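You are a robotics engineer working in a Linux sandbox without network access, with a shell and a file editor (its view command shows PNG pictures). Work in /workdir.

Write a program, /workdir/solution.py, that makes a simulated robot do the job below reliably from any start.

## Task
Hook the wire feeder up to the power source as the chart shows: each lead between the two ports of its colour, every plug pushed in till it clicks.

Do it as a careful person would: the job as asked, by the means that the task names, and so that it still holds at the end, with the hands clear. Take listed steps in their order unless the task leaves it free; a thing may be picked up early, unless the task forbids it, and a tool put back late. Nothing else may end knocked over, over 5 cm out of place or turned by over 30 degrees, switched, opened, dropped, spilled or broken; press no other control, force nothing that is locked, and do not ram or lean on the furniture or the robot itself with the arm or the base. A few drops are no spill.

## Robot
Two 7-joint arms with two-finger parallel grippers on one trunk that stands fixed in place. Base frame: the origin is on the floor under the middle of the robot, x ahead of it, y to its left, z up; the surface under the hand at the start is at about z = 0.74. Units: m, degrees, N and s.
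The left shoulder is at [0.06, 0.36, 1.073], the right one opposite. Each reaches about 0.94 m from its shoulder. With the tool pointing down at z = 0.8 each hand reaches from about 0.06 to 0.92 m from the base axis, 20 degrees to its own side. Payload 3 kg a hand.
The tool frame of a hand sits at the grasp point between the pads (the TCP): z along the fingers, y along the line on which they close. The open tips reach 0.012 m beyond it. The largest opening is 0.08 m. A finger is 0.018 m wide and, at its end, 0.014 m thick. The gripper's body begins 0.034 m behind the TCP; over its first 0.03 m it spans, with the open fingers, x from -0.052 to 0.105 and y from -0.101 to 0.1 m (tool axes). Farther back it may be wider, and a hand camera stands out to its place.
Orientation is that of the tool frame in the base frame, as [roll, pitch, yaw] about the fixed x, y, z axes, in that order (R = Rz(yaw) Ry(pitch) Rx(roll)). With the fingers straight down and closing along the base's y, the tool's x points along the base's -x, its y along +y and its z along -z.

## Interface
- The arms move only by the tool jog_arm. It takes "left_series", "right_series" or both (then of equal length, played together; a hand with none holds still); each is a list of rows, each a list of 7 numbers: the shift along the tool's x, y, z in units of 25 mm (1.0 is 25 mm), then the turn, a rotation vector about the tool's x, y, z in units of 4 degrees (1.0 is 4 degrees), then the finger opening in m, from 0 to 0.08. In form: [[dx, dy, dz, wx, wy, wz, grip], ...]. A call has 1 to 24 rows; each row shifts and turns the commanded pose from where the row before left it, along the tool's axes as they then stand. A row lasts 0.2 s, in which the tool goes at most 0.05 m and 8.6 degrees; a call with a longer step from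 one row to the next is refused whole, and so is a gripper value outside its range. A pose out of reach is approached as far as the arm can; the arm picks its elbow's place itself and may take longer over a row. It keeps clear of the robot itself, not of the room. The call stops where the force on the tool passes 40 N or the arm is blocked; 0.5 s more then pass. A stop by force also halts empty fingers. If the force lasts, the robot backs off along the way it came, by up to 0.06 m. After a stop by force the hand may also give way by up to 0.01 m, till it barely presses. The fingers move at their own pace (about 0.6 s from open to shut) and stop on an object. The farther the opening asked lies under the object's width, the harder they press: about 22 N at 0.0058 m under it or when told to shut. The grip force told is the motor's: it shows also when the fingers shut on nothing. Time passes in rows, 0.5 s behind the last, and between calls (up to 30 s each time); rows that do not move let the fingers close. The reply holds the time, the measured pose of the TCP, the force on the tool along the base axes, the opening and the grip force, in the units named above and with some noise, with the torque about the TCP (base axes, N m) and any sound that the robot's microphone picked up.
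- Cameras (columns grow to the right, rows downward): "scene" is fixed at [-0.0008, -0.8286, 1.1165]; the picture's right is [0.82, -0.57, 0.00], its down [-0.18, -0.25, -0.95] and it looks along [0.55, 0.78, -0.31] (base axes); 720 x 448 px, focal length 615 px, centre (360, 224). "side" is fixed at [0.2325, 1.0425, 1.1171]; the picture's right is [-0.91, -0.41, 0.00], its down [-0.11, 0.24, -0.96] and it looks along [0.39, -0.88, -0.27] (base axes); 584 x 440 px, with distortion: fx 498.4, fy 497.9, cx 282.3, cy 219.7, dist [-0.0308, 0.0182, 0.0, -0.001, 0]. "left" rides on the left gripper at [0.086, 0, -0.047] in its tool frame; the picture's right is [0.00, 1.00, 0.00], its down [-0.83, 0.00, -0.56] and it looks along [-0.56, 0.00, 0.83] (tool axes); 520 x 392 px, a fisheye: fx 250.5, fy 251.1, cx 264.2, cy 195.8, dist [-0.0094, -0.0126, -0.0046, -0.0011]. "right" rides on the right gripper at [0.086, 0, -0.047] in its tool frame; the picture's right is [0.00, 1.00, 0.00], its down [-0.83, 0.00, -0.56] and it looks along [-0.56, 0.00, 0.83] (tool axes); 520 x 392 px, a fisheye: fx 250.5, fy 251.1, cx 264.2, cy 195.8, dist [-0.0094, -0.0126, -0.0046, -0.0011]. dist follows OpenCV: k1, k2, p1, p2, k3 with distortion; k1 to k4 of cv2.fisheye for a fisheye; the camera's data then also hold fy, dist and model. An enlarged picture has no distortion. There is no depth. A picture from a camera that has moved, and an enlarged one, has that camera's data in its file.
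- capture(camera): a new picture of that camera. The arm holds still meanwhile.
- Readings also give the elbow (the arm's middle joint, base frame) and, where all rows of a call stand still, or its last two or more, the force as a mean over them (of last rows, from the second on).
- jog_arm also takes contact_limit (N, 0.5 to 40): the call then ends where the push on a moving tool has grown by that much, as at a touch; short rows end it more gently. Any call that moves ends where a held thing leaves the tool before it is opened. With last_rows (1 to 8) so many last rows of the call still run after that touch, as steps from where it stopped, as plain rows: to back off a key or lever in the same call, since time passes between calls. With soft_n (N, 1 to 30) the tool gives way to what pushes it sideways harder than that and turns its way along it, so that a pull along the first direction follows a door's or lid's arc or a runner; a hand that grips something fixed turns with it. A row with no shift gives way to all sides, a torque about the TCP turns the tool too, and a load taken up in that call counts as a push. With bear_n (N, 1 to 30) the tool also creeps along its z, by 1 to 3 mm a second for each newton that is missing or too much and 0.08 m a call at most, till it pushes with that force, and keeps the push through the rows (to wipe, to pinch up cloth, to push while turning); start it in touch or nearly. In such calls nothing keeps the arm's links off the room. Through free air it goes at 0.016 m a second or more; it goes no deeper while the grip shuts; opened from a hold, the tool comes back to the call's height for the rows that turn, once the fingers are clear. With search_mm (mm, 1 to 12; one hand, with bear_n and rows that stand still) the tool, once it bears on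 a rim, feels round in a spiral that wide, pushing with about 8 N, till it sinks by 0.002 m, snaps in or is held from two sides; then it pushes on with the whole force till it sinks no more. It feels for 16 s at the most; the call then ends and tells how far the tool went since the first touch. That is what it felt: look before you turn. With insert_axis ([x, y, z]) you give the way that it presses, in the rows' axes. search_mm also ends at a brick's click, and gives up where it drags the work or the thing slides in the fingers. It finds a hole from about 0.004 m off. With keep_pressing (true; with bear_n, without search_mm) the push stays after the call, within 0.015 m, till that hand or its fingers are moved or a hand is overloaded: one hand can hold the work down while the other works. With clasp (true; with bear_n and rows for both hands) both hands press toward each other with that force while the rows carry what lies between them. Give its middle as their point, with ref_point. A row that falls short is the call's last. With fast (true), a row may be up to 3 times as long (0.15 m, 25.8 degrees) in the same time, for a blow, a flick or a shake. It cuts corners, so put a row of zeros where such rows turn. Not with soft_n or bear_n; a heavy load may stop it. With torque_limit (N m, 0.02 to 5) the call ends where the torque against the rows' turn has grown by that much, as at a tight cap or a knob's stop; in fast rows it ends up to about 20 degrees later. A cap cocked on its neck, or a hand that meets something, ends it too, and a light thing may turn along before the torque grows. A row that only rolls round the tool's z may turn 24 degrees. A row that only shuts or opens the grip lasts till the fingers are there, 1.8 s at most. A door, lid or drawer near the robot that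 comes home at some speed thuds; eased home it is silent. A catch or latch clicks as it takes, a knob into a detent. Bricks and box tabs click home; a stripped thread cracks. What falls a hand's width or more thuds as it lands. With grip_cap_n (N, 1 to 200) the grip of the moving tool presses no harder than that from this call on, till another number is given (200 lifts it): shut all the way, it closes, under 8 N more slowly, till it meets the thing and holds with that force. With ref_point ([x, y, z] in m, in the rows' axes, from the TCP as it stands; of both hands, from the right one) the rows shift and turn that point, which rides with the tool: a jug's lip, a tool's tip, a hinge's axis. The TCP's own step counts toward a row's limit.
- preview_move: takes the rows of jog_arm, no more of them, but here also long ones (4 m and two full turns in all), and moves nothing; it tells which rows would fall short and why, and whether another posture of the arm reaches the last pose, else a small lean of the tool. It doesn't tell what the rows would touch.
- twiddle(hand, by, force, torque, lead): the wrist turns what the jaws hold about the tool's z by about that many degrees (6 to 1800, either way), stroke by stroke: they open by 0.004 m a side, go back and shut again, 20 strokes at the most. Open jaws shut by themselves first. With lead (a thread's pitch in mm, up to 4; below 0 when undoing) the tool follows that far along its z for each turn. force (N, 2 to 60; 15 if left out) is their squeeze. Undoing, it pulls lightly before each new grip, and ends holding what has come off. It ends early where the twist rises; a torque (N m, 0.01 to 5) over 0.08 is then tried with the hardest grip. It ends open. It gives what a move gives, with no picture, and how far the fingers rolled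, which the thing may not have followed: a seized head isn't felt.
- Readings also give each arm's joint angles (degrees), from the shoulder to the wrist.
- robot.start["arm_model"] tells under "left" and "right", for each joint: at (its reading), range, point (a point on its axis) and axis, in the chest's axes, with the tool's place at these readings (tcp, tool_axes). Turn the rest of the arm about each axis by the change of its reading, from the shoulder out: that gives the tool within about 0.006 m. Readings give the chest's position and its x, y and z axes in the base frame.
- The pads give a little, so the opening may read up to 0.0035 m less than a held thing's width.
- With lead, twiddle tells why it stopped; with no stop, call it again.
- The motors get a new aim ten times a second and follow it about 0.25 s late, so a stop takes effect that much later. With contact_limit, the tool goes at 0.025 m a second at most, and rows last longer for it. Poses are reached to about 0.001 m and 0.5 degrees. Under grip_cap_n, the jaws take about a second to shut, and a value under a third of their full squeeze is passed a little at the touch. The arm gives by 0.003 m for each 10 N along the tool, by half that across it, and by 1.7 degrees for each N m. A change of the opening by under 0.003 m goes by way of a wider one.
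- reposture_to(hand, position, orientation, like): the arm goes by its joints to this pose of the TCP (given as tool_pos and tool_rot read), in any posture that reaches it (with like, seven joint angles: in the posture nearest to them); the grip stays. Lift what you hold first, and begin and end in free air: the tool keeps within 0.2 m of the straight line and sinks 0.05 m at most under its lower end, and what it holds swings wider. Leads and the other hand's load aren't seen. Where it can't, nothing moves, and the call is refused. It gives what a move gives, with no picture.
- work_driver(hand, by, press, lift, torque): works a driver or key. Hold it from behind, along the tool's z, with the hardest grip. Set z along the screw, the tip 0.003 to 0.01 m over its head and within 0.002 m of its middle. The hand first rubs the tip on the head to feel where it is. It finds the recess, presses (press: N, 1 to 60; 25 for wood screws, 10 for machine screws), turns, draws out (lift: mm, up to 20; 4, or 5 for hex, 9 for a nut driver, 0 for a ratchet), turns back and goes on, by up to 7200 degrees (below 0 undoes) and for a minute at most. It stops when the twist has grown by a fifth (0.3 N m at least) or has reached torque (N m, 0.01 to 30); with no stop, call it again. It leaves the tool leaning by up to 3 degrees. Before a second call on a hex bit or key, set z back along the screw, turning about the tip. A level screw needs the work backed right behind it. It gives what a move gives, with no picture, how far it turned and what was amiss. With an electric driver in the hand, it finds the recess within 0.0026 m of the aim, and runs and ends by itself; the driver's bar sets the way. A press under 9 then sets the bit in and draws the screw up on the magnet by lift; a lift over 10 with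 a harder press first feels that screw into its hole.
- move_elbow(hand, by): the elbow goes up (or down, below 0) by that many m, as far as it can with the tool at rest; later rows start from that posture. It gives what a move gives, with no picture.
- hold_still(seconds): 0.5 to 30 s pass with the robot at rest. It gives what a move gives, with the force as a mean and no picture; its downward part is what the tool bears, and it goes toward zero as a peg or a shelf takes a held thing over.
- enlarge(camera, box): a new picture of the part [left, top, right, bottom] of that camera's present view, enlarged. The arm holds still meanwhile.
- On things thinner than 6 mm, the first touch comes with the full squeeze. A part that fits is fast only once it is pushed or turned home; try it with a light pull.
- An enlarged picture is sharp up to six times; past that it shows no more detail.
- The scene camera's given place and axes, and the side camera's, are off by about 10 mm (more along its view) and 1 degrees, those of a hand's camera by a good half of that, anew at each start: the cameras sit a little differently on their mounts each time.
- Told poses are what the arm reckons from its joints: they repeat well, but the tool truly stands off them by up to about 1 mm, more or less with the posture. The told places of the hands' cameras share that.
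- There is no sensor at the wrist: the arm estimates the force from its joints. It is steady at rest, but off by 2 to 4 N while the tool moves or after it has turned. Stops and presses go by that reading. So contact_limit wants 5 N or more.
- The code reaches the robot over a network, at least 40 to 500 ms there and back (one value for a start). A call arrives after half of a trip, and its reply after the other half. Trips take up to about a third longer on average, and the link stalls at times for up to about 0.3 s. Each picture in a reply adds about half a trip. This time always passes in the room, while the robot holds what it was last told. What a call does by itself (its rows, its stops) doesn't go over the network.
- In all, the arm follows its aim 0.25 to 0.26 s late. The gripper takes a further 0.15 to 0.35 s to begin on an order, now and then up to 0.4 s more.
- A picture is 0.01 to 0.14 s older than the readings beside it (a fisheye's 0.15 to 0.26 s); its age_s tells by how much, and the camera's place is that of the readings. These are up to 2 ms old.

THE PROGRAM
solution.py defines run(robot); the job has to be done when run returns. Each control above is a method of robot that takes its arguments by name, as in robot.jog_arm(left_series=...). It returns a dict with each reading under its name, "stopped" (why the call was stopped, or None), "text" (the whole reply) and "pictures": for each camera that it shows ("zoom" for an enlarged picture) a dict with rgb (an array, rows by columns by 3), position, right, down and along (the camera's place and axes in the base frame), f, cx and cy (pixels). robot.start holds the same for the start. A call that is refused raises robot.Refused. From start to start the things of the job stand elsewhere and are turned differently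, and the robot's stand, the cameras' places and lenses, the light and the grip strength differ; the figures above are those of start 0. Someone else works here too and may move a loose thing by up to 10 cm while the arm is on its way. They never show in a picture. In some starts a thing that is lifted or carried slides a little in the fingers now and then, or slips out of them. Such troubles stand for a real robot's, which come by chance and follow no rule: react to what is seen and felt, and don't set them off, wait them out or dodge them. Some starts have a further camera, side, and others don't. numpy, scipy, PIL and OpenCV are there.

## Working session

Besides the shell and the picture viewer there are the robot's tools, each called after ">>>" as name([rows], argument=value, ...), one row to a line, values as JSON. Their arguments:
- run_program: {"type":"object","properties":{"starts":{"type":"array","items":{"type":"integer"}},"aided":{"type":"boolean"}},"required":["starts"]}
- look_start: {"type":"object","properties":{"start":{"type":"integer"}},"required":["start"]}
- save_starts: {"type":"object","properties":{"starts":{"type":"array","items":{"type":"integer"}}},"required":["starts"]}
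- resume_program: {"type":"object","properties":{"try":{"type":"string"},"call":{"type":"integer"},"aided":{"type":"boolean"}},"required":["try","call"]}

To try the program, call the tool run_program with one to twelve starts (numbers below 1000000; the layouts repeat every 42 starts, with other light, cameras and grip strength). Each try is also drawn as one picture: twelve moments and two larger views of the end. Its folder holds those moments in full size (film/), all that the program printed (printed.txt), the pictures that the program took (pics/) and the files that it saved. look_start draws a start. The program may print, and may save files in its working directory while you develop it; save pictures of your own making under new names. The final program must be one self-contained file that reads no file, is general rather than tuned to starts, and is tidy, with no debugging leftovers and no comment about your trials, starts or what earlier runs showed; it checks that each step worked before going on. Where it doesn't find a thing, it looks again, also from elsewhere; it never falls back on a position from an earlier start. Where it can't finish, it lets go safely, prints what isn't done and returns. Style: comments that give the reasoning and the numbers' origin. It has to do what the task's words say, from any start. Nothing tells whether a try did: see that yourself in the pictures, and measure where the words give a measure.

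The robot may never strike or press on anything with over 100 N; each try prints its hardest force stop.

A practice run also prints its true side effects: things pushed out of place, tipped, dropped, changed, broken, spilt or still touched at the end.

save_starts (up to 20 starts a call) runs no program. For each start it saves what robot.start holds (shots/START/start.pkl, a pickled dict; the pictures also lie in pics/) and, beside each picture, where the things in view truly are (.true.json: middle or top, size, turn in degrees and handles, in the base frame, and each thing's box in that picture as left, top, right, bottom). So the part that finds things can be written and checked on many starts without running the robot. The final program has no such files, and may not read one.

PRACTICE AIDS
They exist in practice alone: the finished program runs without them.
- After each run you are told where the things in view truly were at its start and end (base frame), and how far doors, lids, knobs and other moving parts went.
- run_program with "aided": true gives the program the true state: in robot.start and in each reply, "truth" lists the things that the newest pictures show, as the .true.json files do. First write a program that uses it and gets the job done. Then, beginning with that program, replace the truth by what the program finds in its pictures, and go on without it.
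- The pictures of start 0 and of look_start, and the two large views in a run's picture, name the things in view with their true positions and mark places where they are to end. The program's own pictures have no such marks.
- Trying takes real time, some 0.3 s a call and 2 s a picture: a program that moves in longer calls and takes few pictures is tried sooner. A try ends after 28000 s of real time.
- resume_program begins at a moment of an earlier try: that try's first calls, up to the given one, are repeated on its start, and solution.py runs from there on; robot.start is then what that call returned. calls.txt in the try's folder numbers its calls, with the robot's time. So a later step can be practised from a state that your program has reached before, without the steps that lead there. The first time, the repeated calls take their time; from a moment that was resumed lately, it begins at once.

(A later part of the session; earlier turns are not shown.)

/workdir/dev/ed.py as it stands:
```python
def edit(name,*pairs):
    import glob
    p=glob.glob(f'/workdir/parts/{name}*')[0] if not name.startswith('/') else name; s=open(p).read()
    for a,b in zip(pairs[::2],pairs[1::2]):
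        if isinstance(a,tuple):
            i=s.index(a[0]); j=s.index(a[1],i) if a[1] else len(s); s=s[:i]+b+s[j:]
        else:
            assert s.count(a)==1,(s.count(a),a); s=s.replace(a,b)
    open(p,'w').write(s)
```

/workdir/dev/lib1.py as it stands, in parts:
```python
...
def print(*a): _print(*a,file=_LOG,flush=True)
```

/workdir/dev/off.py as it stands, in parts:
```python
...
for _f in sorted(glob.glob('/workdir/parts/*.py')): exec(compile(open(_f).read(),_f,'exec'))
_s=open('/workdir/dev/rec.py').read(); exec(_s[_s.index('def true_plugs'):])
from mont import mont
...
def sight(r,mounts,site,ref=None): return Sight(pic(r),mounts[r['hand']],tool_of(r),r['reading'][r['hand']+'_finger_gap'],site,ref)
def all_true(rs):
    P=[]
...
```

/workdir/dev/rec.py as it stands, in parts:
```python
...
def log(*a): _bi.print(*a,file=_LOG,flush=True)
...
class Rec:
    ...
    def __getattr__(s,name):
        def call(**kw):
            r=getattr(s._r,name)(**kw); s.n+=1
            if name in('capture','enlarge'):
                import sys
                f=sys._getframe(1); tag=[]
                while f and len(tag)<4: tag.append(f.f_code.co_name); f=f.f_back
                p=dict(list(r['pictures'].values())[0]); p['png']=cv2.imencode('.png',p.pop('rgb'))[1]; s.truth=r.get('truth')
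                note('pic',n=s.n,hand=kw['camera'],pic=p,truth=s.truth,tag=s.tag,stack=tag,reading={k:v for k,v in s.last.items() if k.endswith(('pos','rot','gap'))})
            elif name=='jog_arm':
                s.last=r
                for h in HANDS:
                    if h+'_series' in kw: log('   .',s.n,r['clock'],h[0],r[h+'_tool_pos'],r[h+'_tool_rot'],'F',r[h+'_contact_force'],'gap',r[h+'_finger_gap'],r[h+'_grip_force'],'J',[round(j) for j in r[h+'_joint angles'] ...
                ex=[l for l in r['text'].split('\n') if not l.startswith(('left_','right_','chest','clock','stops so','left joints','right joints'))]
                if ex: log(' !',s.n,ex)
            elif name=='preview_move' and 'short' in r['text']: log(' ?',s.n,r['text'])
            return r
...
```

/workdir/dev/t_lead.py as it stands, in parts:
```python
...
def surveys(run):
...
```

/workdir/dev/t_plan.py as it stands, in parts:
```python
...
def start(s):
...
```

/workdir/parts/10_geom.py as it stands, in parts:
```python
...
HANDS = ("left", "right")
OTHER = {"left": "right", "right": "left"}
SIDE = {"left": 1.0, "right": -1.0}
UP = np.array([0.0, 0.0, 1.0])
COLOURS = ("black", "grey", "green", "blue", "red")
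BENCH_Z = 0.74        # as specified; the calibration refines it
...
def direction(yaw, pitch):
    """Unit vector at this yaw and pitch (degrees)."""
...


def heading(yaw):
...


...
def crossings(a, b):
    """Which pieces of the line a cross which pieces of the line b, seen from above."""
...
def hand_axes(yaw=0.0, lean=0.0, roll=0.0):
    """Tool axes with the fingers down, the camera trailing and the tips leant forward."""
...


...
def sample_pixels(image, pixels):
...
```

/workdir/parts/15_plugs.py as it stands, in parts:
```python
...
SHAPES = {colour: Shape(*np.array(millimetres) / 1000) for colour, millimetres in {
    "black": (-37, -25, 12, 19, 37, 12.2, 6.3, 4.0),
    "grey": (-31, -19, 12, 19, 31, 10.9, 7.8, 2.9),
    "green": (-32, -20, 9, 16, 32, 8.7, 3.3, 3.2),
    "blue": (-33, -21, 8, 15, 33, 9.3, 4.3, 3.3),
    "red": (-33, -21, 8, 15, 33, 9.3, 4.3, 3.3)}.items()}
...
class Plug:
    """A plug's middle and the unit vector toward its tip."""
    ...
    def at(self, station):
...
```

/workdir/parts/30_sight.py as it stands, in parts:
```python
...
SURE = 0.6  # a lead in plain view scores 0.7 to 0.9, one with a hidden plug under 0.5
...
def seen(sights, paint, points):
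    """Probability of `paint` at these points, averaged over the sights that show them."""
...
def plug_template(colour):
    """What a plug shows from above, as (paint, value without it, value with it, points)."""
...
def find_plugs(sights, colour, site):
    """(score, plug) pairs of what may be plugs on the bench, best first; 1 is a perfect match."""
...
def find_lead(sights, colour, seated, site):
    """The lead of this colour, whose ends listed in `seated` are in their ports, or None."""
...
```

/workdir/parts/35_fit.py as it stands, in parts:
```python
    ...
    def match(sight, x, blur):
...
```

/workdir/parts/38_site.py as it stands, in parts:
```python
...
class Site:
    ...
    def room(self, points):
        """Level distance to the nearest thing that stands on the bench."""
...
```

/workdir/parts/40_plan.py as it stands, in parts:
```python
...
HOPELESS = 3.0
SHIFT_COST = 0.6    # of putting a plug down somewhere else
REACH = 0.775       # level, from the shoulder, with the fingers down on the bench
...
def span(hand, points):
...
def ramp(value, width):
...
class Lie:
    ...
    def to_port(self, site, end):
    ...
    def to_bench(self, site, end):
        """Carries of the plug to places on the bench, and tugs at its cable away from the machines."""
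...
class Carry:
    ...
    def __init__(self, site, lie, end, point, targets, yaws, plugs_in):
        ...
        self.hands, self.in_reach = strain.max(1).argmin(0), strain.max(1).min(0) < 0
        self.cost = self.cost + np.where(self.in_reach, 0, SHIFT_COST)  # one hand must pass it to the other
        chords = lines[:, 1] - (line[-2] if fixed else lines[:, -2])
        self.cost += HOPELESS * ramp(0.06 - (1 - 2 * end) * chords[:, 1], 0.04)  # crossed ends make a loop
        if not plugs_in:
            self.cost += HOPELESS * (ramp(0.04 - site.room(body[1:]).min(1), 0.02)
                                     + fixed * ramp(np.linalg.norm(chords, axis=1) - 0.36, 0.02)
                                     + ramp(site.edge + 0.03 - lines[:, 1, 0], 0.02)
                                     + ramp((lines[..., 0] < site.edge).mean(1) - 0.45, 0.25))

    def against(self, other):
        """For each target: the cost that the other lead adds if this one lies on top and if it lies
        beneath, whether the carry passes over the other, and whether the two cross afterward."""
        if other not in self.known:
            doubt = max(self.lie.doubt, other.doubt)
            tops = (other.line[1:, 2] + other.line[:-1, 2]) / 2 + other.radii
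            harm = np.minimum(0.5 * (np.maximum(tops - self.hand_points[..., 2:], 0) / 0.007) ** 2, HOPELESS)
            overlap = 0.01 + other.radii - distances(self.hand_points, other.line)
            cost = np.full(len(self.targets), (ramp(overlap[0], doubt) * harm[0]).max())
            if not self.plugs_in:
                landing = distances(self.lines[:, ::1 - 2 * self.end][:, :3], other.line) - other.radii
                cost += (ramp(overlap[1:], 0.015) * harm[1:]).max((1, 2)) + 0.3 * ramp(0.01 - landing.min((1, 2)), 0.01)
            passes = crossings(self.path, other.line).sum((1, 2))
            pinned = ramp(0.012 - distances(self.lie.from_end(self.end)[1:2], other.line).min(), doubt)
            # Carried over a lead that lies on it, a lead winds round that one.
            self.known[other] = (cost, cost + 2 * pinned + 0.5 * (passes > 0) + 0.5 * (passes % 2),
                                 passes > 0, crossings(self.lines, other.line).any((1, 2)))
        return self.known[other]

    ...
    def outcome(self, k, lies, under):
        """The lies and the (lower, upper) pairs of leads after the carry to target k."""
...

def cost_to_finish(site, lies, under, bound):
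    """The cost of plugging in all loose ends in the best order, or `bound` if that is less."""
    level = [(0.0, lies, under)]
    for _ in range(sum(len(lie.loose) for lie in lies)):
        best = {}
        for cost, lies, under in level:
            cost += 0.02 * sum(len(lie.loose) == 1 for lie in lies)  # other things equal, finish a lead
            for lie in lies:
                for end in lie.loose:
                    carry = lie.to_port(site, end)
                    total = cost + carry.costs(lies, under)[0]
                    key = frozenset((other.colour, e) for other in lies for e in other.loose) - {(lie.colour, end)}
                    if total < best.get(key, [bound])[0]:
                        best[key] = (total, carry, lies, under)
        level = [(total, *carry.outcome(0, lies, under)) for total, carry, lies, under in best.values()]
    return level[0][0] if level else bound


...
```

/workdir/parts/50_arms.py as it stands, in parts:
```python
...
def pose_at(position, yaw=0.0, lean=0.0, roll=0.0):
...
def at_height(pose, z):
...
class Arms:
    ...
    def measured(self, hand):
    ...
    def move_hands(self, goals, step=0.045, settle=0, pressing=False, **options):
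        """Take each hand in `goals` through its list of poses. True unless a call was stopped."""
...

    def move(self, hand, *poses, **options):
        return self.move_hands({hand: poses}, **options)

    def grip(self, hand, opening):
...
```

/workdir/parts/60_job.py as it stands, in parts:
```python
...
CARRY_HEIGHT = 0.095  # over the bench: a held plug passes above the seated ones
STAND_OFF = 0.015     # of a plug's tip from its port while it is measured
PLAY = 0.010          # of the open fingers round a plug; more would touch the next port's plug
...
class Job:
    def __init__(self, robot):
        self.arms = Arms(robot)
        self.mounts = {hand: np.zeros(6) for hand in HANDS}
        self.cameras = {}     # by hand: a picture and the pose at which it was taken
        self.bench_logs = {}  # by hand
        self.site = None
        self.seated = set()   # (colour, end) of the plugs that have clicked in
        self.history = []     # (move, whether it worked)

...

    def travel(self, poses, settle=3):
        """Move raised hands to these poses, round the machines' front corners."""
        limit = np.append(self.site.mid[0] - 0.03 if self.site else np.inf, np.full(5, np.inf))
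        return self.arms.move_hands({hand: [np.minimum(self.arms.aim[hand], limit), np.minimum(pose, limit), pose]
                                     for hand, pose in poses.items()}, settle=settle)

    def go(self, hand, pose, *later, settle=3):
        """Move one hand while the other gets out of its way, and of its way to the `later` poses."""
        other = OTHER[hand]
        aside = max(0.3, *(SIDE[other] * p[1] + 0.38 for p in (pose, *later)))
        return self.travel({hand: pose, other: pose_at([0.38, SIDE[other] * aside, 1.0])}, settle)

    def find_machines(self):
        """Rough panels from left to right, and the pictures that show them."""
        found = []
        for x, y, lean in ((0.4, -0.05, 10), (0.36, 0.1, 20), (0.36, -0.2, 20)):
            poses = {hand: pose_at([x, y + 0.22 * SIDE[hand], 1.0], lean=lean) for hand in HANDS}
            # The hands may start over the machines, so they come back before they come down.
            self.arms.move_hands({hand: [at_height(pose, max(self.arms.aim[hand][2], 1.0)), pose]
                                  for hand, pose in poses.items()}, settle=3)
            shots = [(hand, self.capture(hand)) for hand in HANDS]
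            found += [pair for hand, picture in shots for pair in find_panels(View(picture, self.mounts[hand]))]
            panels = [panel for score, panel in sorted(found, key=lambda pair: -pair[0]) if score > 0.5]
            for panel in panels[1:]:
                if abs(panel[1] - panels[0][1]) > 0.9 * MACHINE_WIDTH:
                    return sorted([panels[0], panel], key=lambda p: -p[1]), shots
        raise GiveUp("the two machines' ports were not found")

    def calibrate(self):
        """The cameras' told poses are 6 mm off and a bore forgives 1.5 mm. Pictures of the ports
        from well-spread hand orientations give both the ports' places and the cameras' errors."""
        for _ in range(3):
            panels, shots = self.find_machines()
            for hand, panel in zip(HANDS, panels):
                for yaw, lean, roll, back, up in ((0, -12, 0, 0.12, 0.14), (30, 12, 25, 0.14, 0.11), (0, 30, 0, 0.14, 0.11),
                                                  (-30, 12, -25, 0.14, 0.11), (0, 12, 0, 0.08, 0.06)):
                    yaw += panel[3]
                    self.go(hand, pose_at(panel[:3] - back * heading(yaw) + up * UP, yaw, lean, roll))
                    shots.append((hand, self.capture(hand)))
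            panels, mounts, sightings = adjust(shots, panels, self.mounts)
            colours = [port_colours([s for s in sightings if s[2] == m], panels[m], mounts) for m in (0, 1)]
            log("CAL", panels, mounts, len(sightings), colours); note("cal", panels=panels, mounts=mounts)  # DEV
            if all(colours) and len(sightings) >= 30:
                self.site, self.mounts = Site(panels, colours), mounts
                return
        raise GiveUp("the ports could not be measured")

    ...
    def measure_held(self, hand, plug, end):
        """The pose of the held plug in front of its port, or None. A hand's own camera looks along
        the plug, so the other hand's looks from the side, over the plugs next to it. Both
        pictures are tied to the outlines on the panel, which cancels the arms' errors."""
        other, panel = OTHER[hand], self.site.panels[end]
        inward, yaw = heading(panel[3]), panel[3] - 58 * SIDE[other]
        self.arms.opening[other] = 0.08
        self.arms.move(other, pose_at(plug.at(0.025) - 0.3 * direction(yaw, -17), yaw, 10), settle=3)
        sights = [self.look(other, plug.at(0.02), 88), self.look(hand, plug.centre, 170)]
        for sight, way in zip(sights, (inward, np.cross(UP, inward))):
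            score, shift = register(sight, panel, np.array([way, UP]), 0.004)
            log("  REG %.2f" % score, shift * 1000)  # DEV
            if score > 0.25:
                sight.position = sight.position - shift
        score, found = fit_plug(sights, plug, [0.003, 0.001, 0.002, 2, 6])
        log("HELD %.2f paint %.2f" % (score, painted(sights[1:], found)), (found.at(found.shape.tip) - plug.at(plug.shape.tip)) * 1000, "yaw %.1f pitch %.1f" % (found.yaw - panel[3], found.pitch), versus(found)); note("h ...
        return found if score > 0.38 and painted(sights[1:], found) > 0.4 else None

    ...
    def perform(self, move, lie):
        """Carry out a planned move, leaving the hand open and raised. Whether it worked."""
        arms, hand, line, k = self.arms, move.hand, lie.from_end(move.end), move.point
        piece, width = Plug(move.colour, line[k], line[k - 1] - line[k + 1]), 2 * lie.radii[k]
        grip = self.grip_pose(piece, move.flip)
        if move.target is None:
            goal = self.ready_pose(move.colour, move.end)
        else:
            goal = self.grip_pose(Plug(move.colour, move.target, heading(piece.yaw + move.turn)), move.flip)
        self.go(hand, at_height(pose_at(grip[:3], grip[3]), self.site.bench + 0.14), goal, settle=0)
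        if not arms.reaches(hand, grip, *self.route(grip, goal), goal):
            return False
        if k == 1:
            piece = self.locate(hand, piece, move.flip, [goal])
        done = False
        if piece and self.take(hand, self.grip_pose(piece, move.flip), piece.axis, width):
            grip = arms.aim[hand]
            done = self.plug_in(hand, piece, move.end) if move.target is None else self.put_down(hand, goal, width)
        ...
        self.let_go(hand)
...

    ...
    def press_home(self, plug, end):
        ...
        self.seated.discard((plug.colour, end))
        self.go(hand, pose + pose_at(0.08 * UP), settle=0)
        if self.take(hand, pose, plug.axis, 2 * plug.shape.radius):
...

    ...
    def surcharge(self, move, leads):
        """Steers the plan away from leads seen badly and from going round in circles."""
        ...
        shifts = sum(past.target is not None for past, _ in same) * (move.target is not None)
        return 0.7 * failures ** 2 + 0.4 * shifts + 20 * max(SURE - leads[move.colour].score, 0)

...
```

View /tmp/a.png

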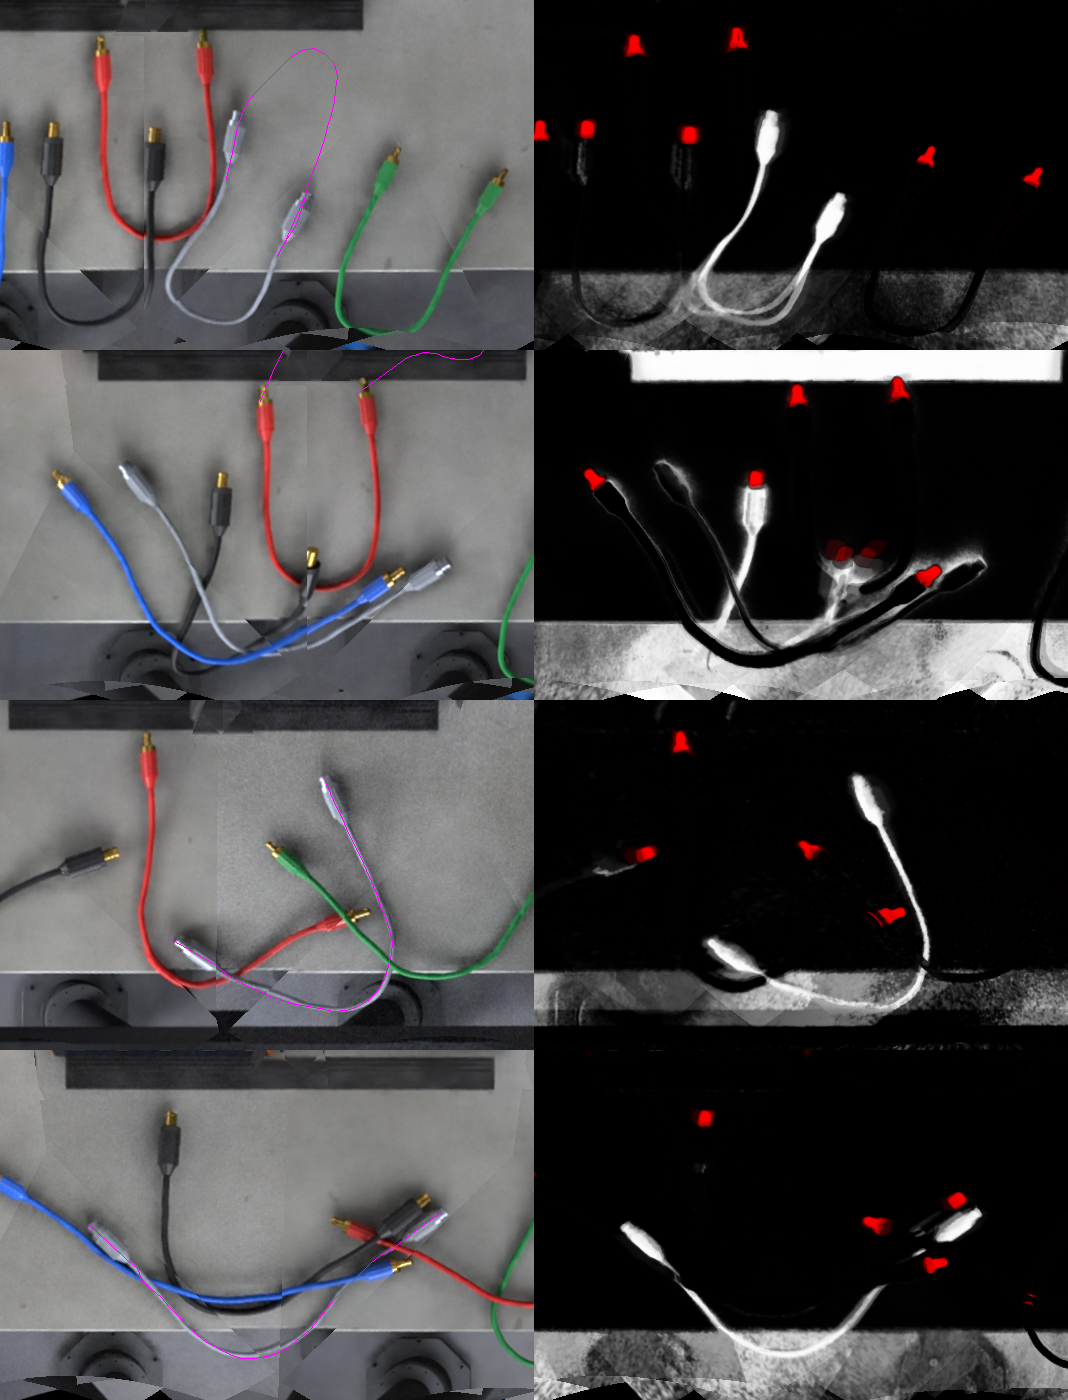

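```bash
cd /workdir/dev; python - <<'E'
from ed import edit
edit('30',('def find_plugs(','def trace('),'''def find_plugs(sights, colour, site):
    """(score, plug) pairs of what may be loose plugs, best first; 1 is a perfect match."""
    step, axes = 0.003, heading(np.arange(0, 360, 6))
    frames = np.stack([axes, np.cross(UP, axes)], 1)[..., :2]
    matches = []
    for raised in (0.001, 0.012, 0.024):  # a plug may lie on other leads
        grid = site.grid(step, (site.edge - site.mid[0] - 0.03, 0.2), 0.72, SHAPES[colour].radius + raised)
        maps = {paint: seen(sights, paint, grid).astype(np.float32) for paint in (colour, "brass")}
        blob = (ndimage.gaussian_filter(maps[colour], 0.004 / step) > 0.45) & (site.room(grid) > 0.005)
        cells = np.argwhere(blob & (grid[..., 0] > site.edge))
        if len(cells):
            scores = 1 - 4 * raised
            for paint, without, present, points in plug_template(colour):
                pixels = np.float32(cells)[:, None, None] + np.float32(np.array(points) @ frames / step)
                scores = scores * (without + (present - without) * sample_pixels(maps[paint], pixels[..., ::-1]).mean(-1))
            matches += zip(scores.max(1), grid[tuple(cells.T)], axes[scores.argmax(1)])
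    found = []
    for score, centre, axis in sorted(matches, key=lambda match: -match[0]):
        if score < 0.2 or len(found) == 10:
            break
        if all(np.linalg.norm((centre - plug.centre)[:2]) > 0.018 for _, plug in found):
            found.append((float(score), Plug(colour, centre, axis)))
    return found


''',
'def trace(sights, first, ends, bench):','def trace(sights, first, ends, site):',
'LINKS, bench + shape.lead_radius','LINKS, site.bench + shape.lead_radius',
'''        pitch = np.maximum(pitch, np.arcsin(np.clip((floor - start[:, 2]) / step, -1, 1)))
''','''        overhang = np.maximum(site.edge - start[:, 0], 0)
        pitch = np.maximum(pitch, np.arcsin(np.clip((floor - 0.8 * overhang - start[:, 2]) / step, -1, 1)))
''',
'''        score = score[parent] + ridge - 1.5 * bend - 4 * (point[:, 2] - floor)
''','''        ridge = np.where(overhang > 0, 0.3 + 0.7 * ridge, ridge)  # the floor looks like the grey or black lead
        ridge = np.where(site.room(point) > 0, ridge, -1)
        score = score[parent] + ridge - 1.5 * bend - 4 * np.abs(point[:, 2] - floor)
''',
"if e[1] is not first], site.bench)","if e[1] is not first], site)",
"(share + min(value, other, 1.0)) / 2))","0.65 * share + 0.35 * min(value, other, 1.0)))",
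"SURE = 0.6  # a lead in plain view scores 0.7 to 0.9, one with a hidden plug under 0.5","SURE = 0.6  # a lead in plain view scores 0.7 to 0.9, one with a hidden plug less than this")
E
cat > t_all.py <<'E'
from t_lead import *
for run in sys.argv[1:]:
    print(run,end=' '); t=[]
    for k,r,S,site,mounts in surveys(run):
        V=[sight(x,mounts,site) for x in S]; P=all_true(S); t0=time.time()
        for c in COLOURS:
            st=[e for e in (0,1) if (c,e) in r['seated']]
            if len(st)==2: continue
            l=find_lead(V,c,st,site)
            if not l: print(k,c,'none',end='; '); continue
            e=max(min([np.linalg.norm((p.centre-q.centre)[:2])*1000+(100 if p.axis@q.axis<0.7 else 0) for q in P if q.colour==c]+[999]) for p in l.plugs)
            if e>12 or l.score<SURE: print(k,f'{c[:4]} {l.score:.2f}/{e:.0f}',end='; ')
        t.append(time.time()-t0)
    print('max %.1fs'%max(t),flush=True)
E
python t_all.py 009_start0 009_start2 & python t_all.py 009_start8 009_start15 > /tmp/p2.txt; wait; cat /tmp/p2.txt
```

```text
009_start0 5 blac 0.46/3; max 5.0s
009_start2 3 grey 0.59/3; 4 grey 0.58/3; 5 grey 0.57/6; 6 grey 0.54/5; 7 grey 0.58/15; 7 blue 0.86/103; 8 grey 0.58/14; max 5.0s
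009_start8 2 grey 0.72/14; 7 gree 0.84/51; 8 gree 0.82/51; 9 gree 0.84/50; 10 gree 0.82/50; 11 gree 0.84/50; 12 gree 0.82/50; max 3.2s
009_start15 5 blue 0.78/72; max 4.2s
```

```bash
cd /workdir/dev; python - <<'E'
from ed import edit
edit('40',
'''            # Carried over a lead that lies on it, a lead winds round that one.
            self.known[other] = (cost, cost + 2 * pinned + 0.5 * (passes > 0) + 0.5 * (passes % 2),
                                 passes > 0, crossings(self.lines, other.line).any((1, 2)))''',
'''            crosses = crossings(self.lines, other.line).any((1, 2))
            if not self.plugs_in and other.loose:  # heaps of loose leads shift and hide each other
                cost += 0.4 * crosses * (not crossings(self.lie.line, other.line).any()) + 0.1 * crosses
            # Carried over a lead that lies on it, a lead winds round that one.
            self.known[other] = cost, cost + 2 * pinned + 0.3 * (passes > 0) + 0.15 * (passes % 2), passes > 0, crosses''',
'''                                     + ramp((lines[..., 0] < site.edge).mean(1) - 0.45, 0.25))''',
'''                                     + ramp((lines[..., 0] < site.edge).mean(1) - 0.45, 0.3))
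            self.cost += SHIFT_COST + 0.04 * point + np.linalg.norm(targets - line[point], axis=1)''',
('def cost_to_finish(',None),'''def best_order(site, lies, under, bound=np.inf):
    """The least cost of plugging in all loose ends (`bound` at most) and the carry to begin with."""
    level = [(0.0, None, lies, under)]
    for _ in range(sum(len(lie.loose) for lie in lies)):
        best = {}
        for cost, first, lies, under in level:
            cost += 0.02 * sum(len(lie.loose) == 1 for lie in lies)  # other things equal, finish a lead
            loose = frozenset((lie.colour, end) for lie in lies for end in lie.loose)
            for carry in (lie.to_port(site, end) for lie in lies for end in lie.loose):
                total, left = cost + carry.costs(lies, under)[0], loose - {(carry.lie.colour, carry.end)}
                if total < best.get(left, [bound])[0]:
                    best[left] = (total, first or carry, carry, lies, under)
        level = [(total, first, *carry.outcome(0, lies, under)) for total, first, carry, lies, under in best.values()]
    return level[0][:2] if level else (bound, None)


def good_targets(site, carry, costs):
    """A few targets, well apart, that are cheap and leave the plug where a hand can plug it in."""
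    plugs, port = carry.lines[:, 1 - 3 * carry.end], site.port(carry.lie.colour, carry.end)
    onward = np.min([np.maximum(span(hand, plugs) + 0.02, span(hand, port) - 0.02) for hand in HANDS], axis=0)
    ranks = costs + SHIFT_COST * (onward > REACH) + ramp(0.1 - site.room(plugs), 0.05)
    for _ in range(8 if carry.point == 1 else 2):
        k = ranks.argmin()
        if np.isfinite(ranks[k]):
            yield k
            ranks[np.linalg.norm(carry.targets - carry.targets[k], axis=1) < 0.075] = np.inf


def choose_move(site, lies, under, surcharge):
    """The move that starts the cheapest way to finish; `surcharge(move)` is added to its cost.
    A lead is shifted only when its turn has come or it is in the way of the one whose turn it is."""
    due = best_order(site, lies, under)[1]
    if due is None:
        return None
    plugged = due.outcome(0, lies, under)[0][lies.index(due.lie)]
    firsts = []
    for lie in lies:
        carries = [lie.to_port(site, end) for end in lie.loose]
        if lie is due.lie or max([due.against(lie)[0], *(carry.against(plugged)[0] for carry in carries)]) > 0.15:
            carries += [carry for end in lie.loose for carry in lie.to_bench(site, end)]
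        for carry in carries:
            costs = np.where(carry.in_reach, carry.costs(lies, under), np.inf)
            costs += HOPELESS * (costs >= HOPELESS)
            firsts += [(costs[k] + surcharge(carry.move(k)), carry, k) for k in good_targets(site, carry, costs)]
    best, chosen = np.inf, None
    for cost, carry, k in sorted(firsts, key=lambda first: first[0]):
        total = cost + best_order(site, *carry.outcome(k, lies, under), best - cost)[0]
        if total < best - 1e-6:
            best, chosen = total, carry.move(k)
            choose_move.last = (cost, total, carry, k)  # DEV
    return chosen
''')
edit('50','''    def move(self, hand''','''    def unwind(self, hand, pose):
        """Row by row the shoulder's joints drift against each other toward their ends. Go to this
        pose, which must be in free air, with the elbow upright again."""
        turn = Rotation.from_matrix(hand_axes(*pose[3:])).as_euler("xyz", degrees=True)
        try:
            self.call("reposture_to", hand=hand, position=pose[:3].tolist(), orientation=turn.tolist(),
                      like=[0, 10, 0, 130, 0, 60, 0])
        except self.robot.Refused:
            log("REFUSED", pose)  # DEV
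            return
        self.aim[hand] = self.measured(hand)

    def wound_up(self, hand):
        return abs(self.reading[hand + "_joint angles"][2]) > 35

    def is_at(self, hand, pose):
        return np.all(np.abs(self.measured(hand) - pose) < np.repeat([0.01, 5], 3))

    def move(self, hand''')
edit('60',('    def travel(','    def find_machines'),'''    def travel(self, poses, settle=3):
        """Move raised hands to these poses, round the machines' front corners. Whether they got there."""
        arms, limit = self.arms, np.append(self.front - 0.03, np.full(5, np.inf))
        arms.move_hands({hand: [np.minimum(arms.aim[hand], limit), np.minimum(pose, limit), pose]
                         for hand, pose in poses.items()}, settle=settle)
        for hand, pose in poses.items():
            in_the_open = pose[2] > BENCH_Z + 0.2 and pose[0] < self.front - 0.1
            if in_the_open and (arms.wound_up(hand) or not arms.is_at(hand, pose)):
                arms.unwind(hand, pose)
                arms.move(hand, pose, settle=2)
        return all(arms.is_at(hand, pose) for hand, pose in poses.items())

    def go(self, hand, pose, *later, settle=3):
        """Move one hand while the other gets out of its way, and of its way to the `later` poses."""
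        other, poses = OTHER[hand], {hand: pose}
        aside = max(SIDE[other] * p[1] + 0.34 for p in (pose, *later))
        if SIDE[other] * self.arms.aim[other][1] < aside or self.arms.aim[other][2] < BENCH_Z + 0.2:
            poses[other] = pose_at([self.front - 0.17, SIDE[other] * max(aside + 0.06, 0.2), BENCH_Z + 0.22])
        return self.travel(poses, settle)

''',
'''        self.site = None
''','''        self.site = None
        self.front = None     # x of the machines' fronts
''',
'''            panels, shots = self.find_machines()
''','''            panels, shots = self.find_machines()
            self.front = (panels[0][0] + panels[1][0]) / 2
''',
"STAND_OFF = 0.015 ","STAND_OFF = 0.028 ",
"panel[3] - 58 * SIDE[other]","panel[3] - 64 * SIDE[other]",
"direction(yaw, -17), yaw, 10)","direction(yaw, -12), yaw, 15)",
"plug.at(0.02), 88)","plug.at(0.025), 96)",
"20 * max(SURE - leads","8 * max(SURE - leads",
"        self.go(hand, at_height(pose_at(grip[:3], grip[3]), self.site.bench + 0.14), goal, settle=0)\n",
"        self.go(hand, at_height(pose_at(grip[:3], grip[3]), self.site.bench + 0.14), goal, settle=1)\n",
"pose + pose_at(0.08 * UP), settle=0)","pose + pose_at(0.08 * UP))")
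edit('/workdir/dev/rec.py',"            elif name=='preview_move'","            elif name=='reposture_to':\n                log(' ~',s.n,kw['hand'],s.last[kw['hand']+'_joint angles'],r[kw['hand']+'_joint angles'],r['clock']-s.last['clock'],r['stopped']); s.last=r\n            elif name=='preview_move'")
E
(python t_plan.py 10 11 12 13 14 15 16 17 18 19 > /tmp/p2.txt 2>&1 &) ; timeout 560 python t_plan.py 0 2 8 1 4 7 3 5 6 9; sleep 15; cat /tmp/p2.txt; python t_plan.py 0 2 9 >/dev/null
```

```text
0 4s total 10.7: U0~(1.8) K0 G0~(2.3) R1~(1.1) K1 R0 G1 U1 U0(0.4) G0 N0 N1(1.1) R1(0.4)
2 7s total 13.1: G0~(1.8) K0~(1.2) G1~(1.8) R1 R0 U1~(2.0) U0 U1 K1 K0 G1 G0 N0~(1.6) N1 N0
8 5s total 8.6: G1~(1.7) G0(0.4) R1 R0 K1 K0 U1~(1.8) U0 U1 G1(0.6) N0~(1.8) N1 N0
1 4s total 11.4: K1~(1.6) G0 R1 G1 R0 N0t6(1.1) N1~(1.2) N0 N1 U1~(2.0) U0 U1 K0 K1
4 5s total 14.3: U1t3(0.9) K1~(1.9) K0 R1~(1.4) R0 G0(0.4) G1 K1 N0t7(2.5) N0 N1 R1 U1~(1.8) U0(1.6) U1
7 5s total 15.3: N0t3(0.9) R1 G0~(2.2) K1 U0t3(1.4) K0~(0.8) R0(0.4) G1 U1 U0(1.3) K0 G0 N1~(1.0) N0 N1
3 4s total 15.7: R1~(1.0) G0~(1.5) R0 K1 K0~(1.1) G1(1.0) R1 N1t7(1.0) N0~(2.0) N1 U1 U0(1.3) N0 K0 G0
5 5s total 12.4: R1~(2.0) U1~(1.0) K0 K1~(0.7) G0 G1 K1(0.4) N0 R0 N1 R1 U1~(1.3) U0t3(1.7) U0 U1
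6 6s total 12.3: R1~(1.7) K1~(0.8) R0 G0~(1.4) K0 G1 G0 K1 N1t3(0.8) N0 N1 R1 U1~(1.6) U0 U1
9 5s total 8.9: K1~(2.0) N0t6(2.5) U1 G0(0.4) U0~(1.3) R0t3(0.9) R1 G1 R0 N0 N1 U0 K0 K1
10 4s total 10.6: R1~(1.5) K0~(1.6) R0 G0(0.4) G1 N1~(1.3) N0 N1 R1 K1 U0~(0.7) U1t6(0.9) K0(0.3) U1~(2.2) U0 U1
11 4s total 7.9: R1~(1.1) G0 R0 G1 N0t7(1.4) N0 N1(0.4) R1 U1~(2.1) K0 K1(0.5) U0(1.5) U1
12 5s total 15.3: R1~(2.0) U1t4(0.9) K1t3(1.9) N1~(1.0) N0 G0(0.4) R0 G1 N1 R1 K0 K1 U1~(1.9) U0(1.1) U1
13 7s total 16.1: G0~(2.7) K0~(1.0) R0 R1 G1 N1t7(1.1) U1~(2.5) U0 N0~(2.1) U1 K1 K0 G0(0.4) N1 N0(0.3)
14 4s total 11.2: R1~(1.7) U1~(0.8) K0 K1~(1.0) G0(0.4) R0 N0~(1.3) G1 K1 N0 N1 R1 U1~(2.0) U0 U1
15 3s total 7.2: U0~(0.8) K0 R1~(1.0) R0 G0(0.4) G1 K1(0.4) N0 N1 R1 U0~(1.0) U1t3(1.1) U1~(1.1) U1~(2.0) U1~(2.0) U0 U1
16 2s total 11.9: G0~(2.1) R0 R1 K1(0.3) U1t4(1.4) U1~(2.2) U0 K0 U1 G0 G1 N0~(1.4) N1 N0
17 4s total 10.2: K0 G0~(2.0) R1 K1 R0 G1 U1 U0(1.3) G0 N0~(1.2) N1 N0
18 4s total 10.8: G0~(1.8) R0 R1 G1 U0t3(0.9) K1 U1(0.4) K0 U0(1.3) G0(0.4) N0~(1.4) N1 N0
19 6s total 7.5: K0~(1.4) G0(0.4) N0 R1 R0 G1 N1(1.3) U1~(2.3) U0 U1 K1 K0(0.4)
```

View /tmp/a.png

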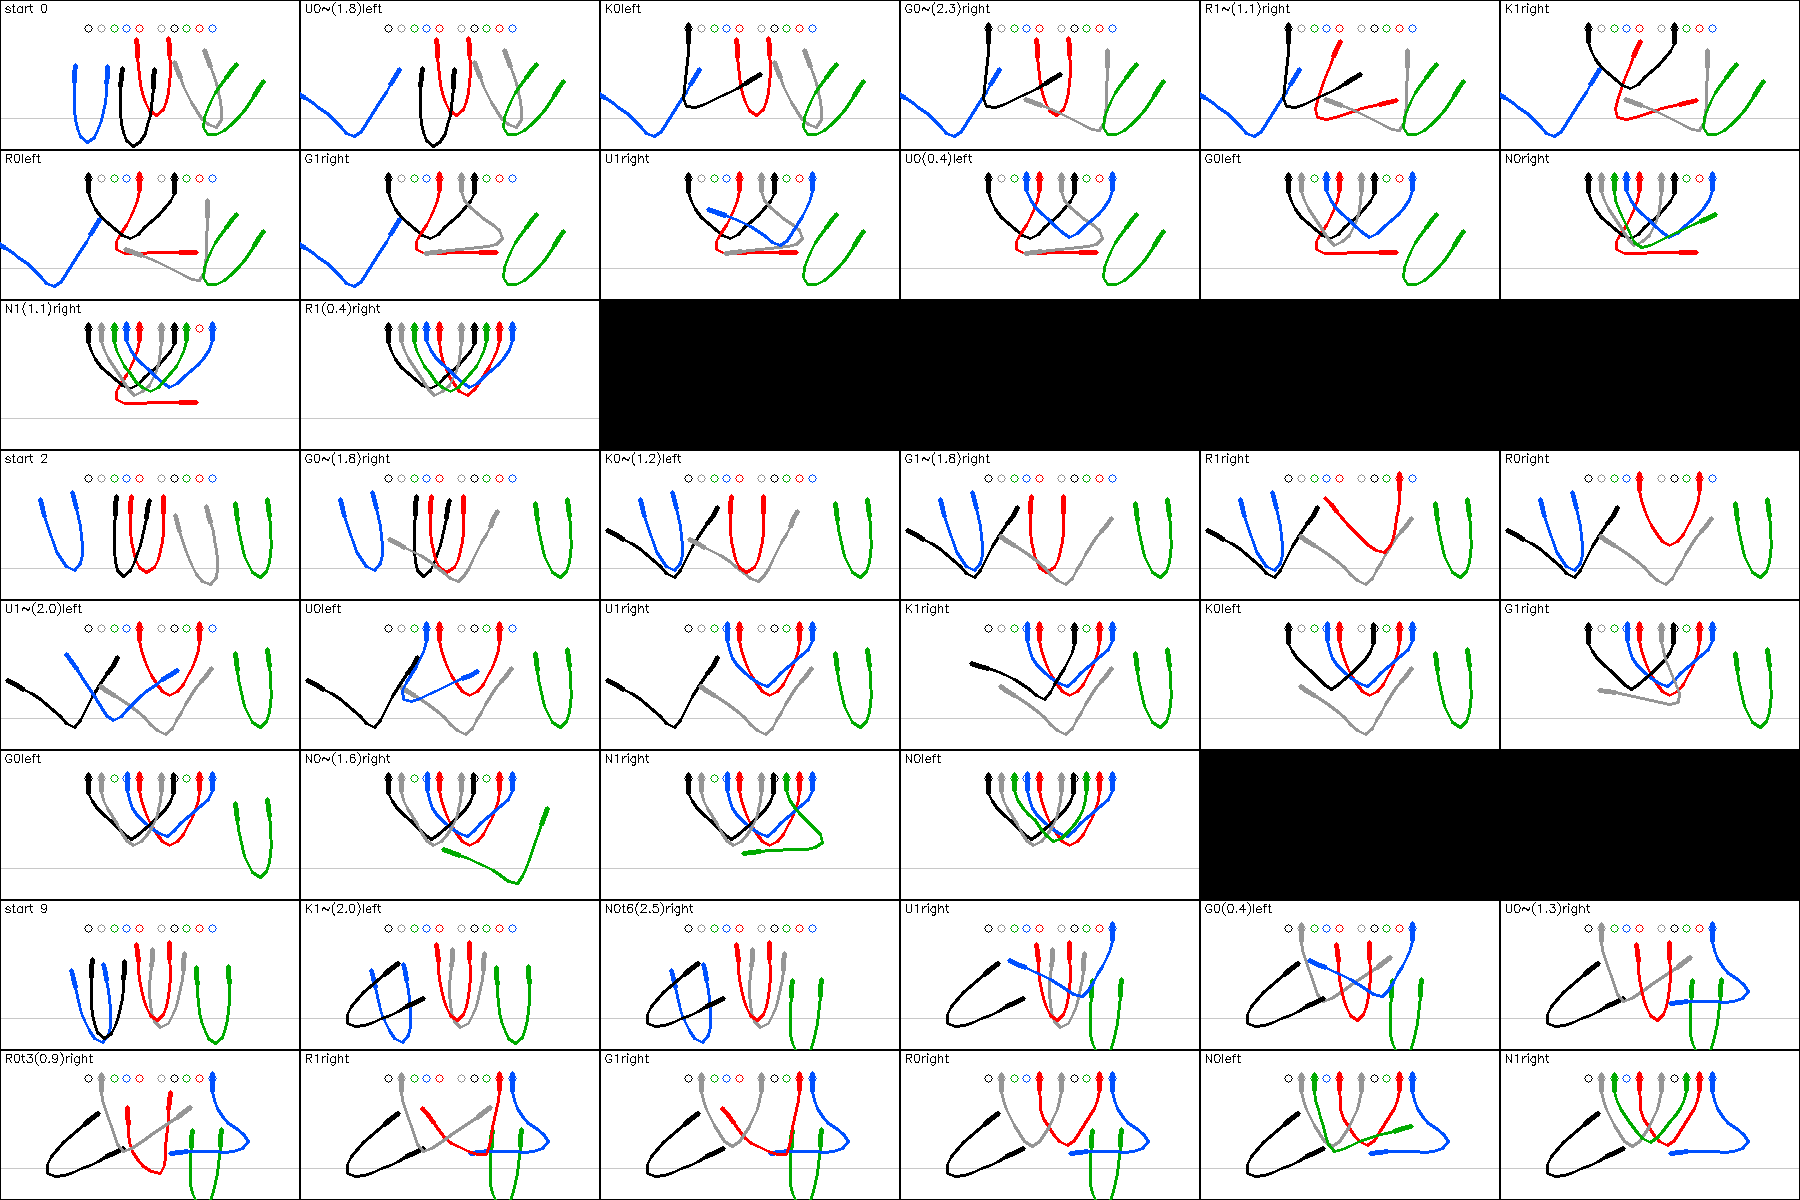

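```bash
cd /workdir; ls; wc -l parts/*.py dev/*.py; cat build.sh; cat dev/rec.py
```

```text
__pycache__
build.sh
dev
parts
pics
runs
shots
solution.py
start0
   106 parts/10_geom.py
    32 parts/15_plugs.py
   107 parts/20_ports.py
   186 parts/30_sight.py
   114 parts/35_fit.py
    77 parts/38_site.py
   226 parts/40_plan.py
    97 parts/50_arms.py
   405 parts/60_job.py
   105 dev/aided.py
    22 dev/cam0.py
    18 dev/col0.py
    11 dev/col1.py
     9 dev/ed.py
    37 dev/layouts.py
    34 dev/lib0.py
    47 dev/lib1.py
    14 dev/mont.py
    35 dev/off.py
    50 dev/rec.py
    31 dev/short.py
    18 dev/show_held.py
    21 dev/show_plan.py
     9 dev/show_seq.py
     9 dev/show_surveys.py
    14 dev/t_all.py
    11 dev/t_bend.py
    18 dev/t_bias.py
    38 dev/t_dims.py
    16 dev/t_final.py
    25 dev/t_fit.py
    22 dev/t_held.py
    24 dev/t_lead.py
    20 dev/t_model.py
     6 dev/t_moved.py
    36 dev/t_plan.py
    29 dev/t_survey.py
    13 dev/t_zoom.py
    14 dev/truth.py
  2106 total
cd /workdir
if [ "$1" = final ]; then cat parts/*.py | grep -v '# DEV' > solution.py; else cat parts/*.py dev/rec.py > solution.py; fi
python -m py_compile solution.py && wc -l solution.py

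import pickle as _pk, builtins as _bi
np.set_printoptions(precision=4,suppress=True,linewidth=200)
_LOG=open('log.txt','w'); _REC=open('rec.pkl','wb')
def log(*a): _bi.print(*a,file=_LOG,flush=True)
def note(kind,**d): _pk.dump(dict(d,kind=kind),_REC); _REC.flush()
class Rec:
    def __init__(s,robot):
        s._r=robot; s.start=robot.start; s.Refused=robot.Refused; s.n=0; s.last=robot.start; s.truth=robot.start.get('truth'); s.tag=''; globals()['_R']=s
    def __getattr__(s,name):
        def call(**kw):
            r=getattr(s._r,name)(**kw); s.n+=1
            if name in('capture','enlarge'):
                import sys
                f=sys._getframe(1); tag=[]
                while f and len(tag)<4: tag.append(f.f_code.co_name); f=f.f_back
                p=dict(list(r['pictures'].values())[0]); p['png']=cv2.imencode('.png',p.pop('rgb'))[1]; s.truth=r.get('truth')
                note('pic',n=s.n,hand=kw['camera'],pic=p,truth=s.truth,tag=s.tag,stack=tag,reading={k:v for k,v in s.last.items() if k.endswith(('pos','rot','gap'))})
            elif name=='jog_arm':
                s.last=r
                for h in HANDS:
                    if h+'_series' in kw: log('   .',s.n,r['clock'],h[0],r[h+'_tool_pos'],r[h+'_tool_rot'],'F',r[h+'_contact_force'],'gap',r[h+'_finger_gap'],r[h+'_grip_force'],'J',[round(j) for j in r[h+'_joint angles']])
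                ex=[l for l in r['text'].split('\n') if not l.startswith(('left_','right_','chest','clock','stops so','left joints','right joints'))]
                if ex: log(' !',s.n,ex)
            elif name=='reposture_to':
                log(' ~',s.n,kw['hand'],s.last[kw['hand']+'_joint angles'],r[kw['hand']+'_joint angles'],r['clock']-s.last['clock'],r['stopped']); s.last=r
            elif name=='preview_move' and 'short' in r['text']: log(' ?',s.n,r['text'])
            return r
        return call
TIME_CAP=330
def vars_of(p): return (p.colour,p.centre,p.axis)
def versus(p):
    T=[q for q in true_plugs(_R.truth) if q.colour==p.colour and np.linalg.norm(q.centre-p.centre)<0.05]
    if not T: return 'true?'
    q=min(T,key=lambda q:np.linalg.norm(q.centre-p.centre))
    return 'err %s %.0f %.0f'%(((p.centre-q.centre)*1000).round(1),wrap(p.yaw-q.yaw),p.pitch-q.pitch)
def log_plan(job,leads,under,m):
    note('plan',n=_R.n,leads={c:(l.line,l.score) for c,l in leads.items()},under=under,seated=set(job.seated),move=m and tuple(m),panels=[p.copy() for p in job.site.panels],history=[(tuple(a),b) for a,b in job.history])
    if m: log('PLAN',_R.n,_R.last['clock'],f"{dict(black='K',grey='G',green='N',blue='U',red='R')[m.colour]}{m.end}"+('' if m.target is None else '~' if m.point==1 else f't{m.point}'),m.hand,'%.1f/%.1f'%choose_move.last[:2],[f'{c}:{l.score:.2f}' for c,l in leads.items() if l.score<SURE])
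def true_plugs(truth):
    out=[]
    for t in truth or []:
        if t['name'].endswith(' plug'):
            col=t['name'].split()[0]; c=np.array(t['centre']); a=heading(t['yaw']+90)*np.sin(np.radians(t['tilt']))-UP*np.cos(np.radians(t['tilt']))
            lead=[u for u in truth if u['name'].startswith(col) and 'corners' in u]
            if lead:
                K=np.array(lead[0]['corners']); e=SHAPES[col].tip
                if np.linalg.norm(K-(c+a*e),axis=1).min()<np.linalg.norm(K-(c-a*e),axis=1).min(): a=a*[-1,-1,1]
            out.append(Plug(col,c,a))
    return out
```

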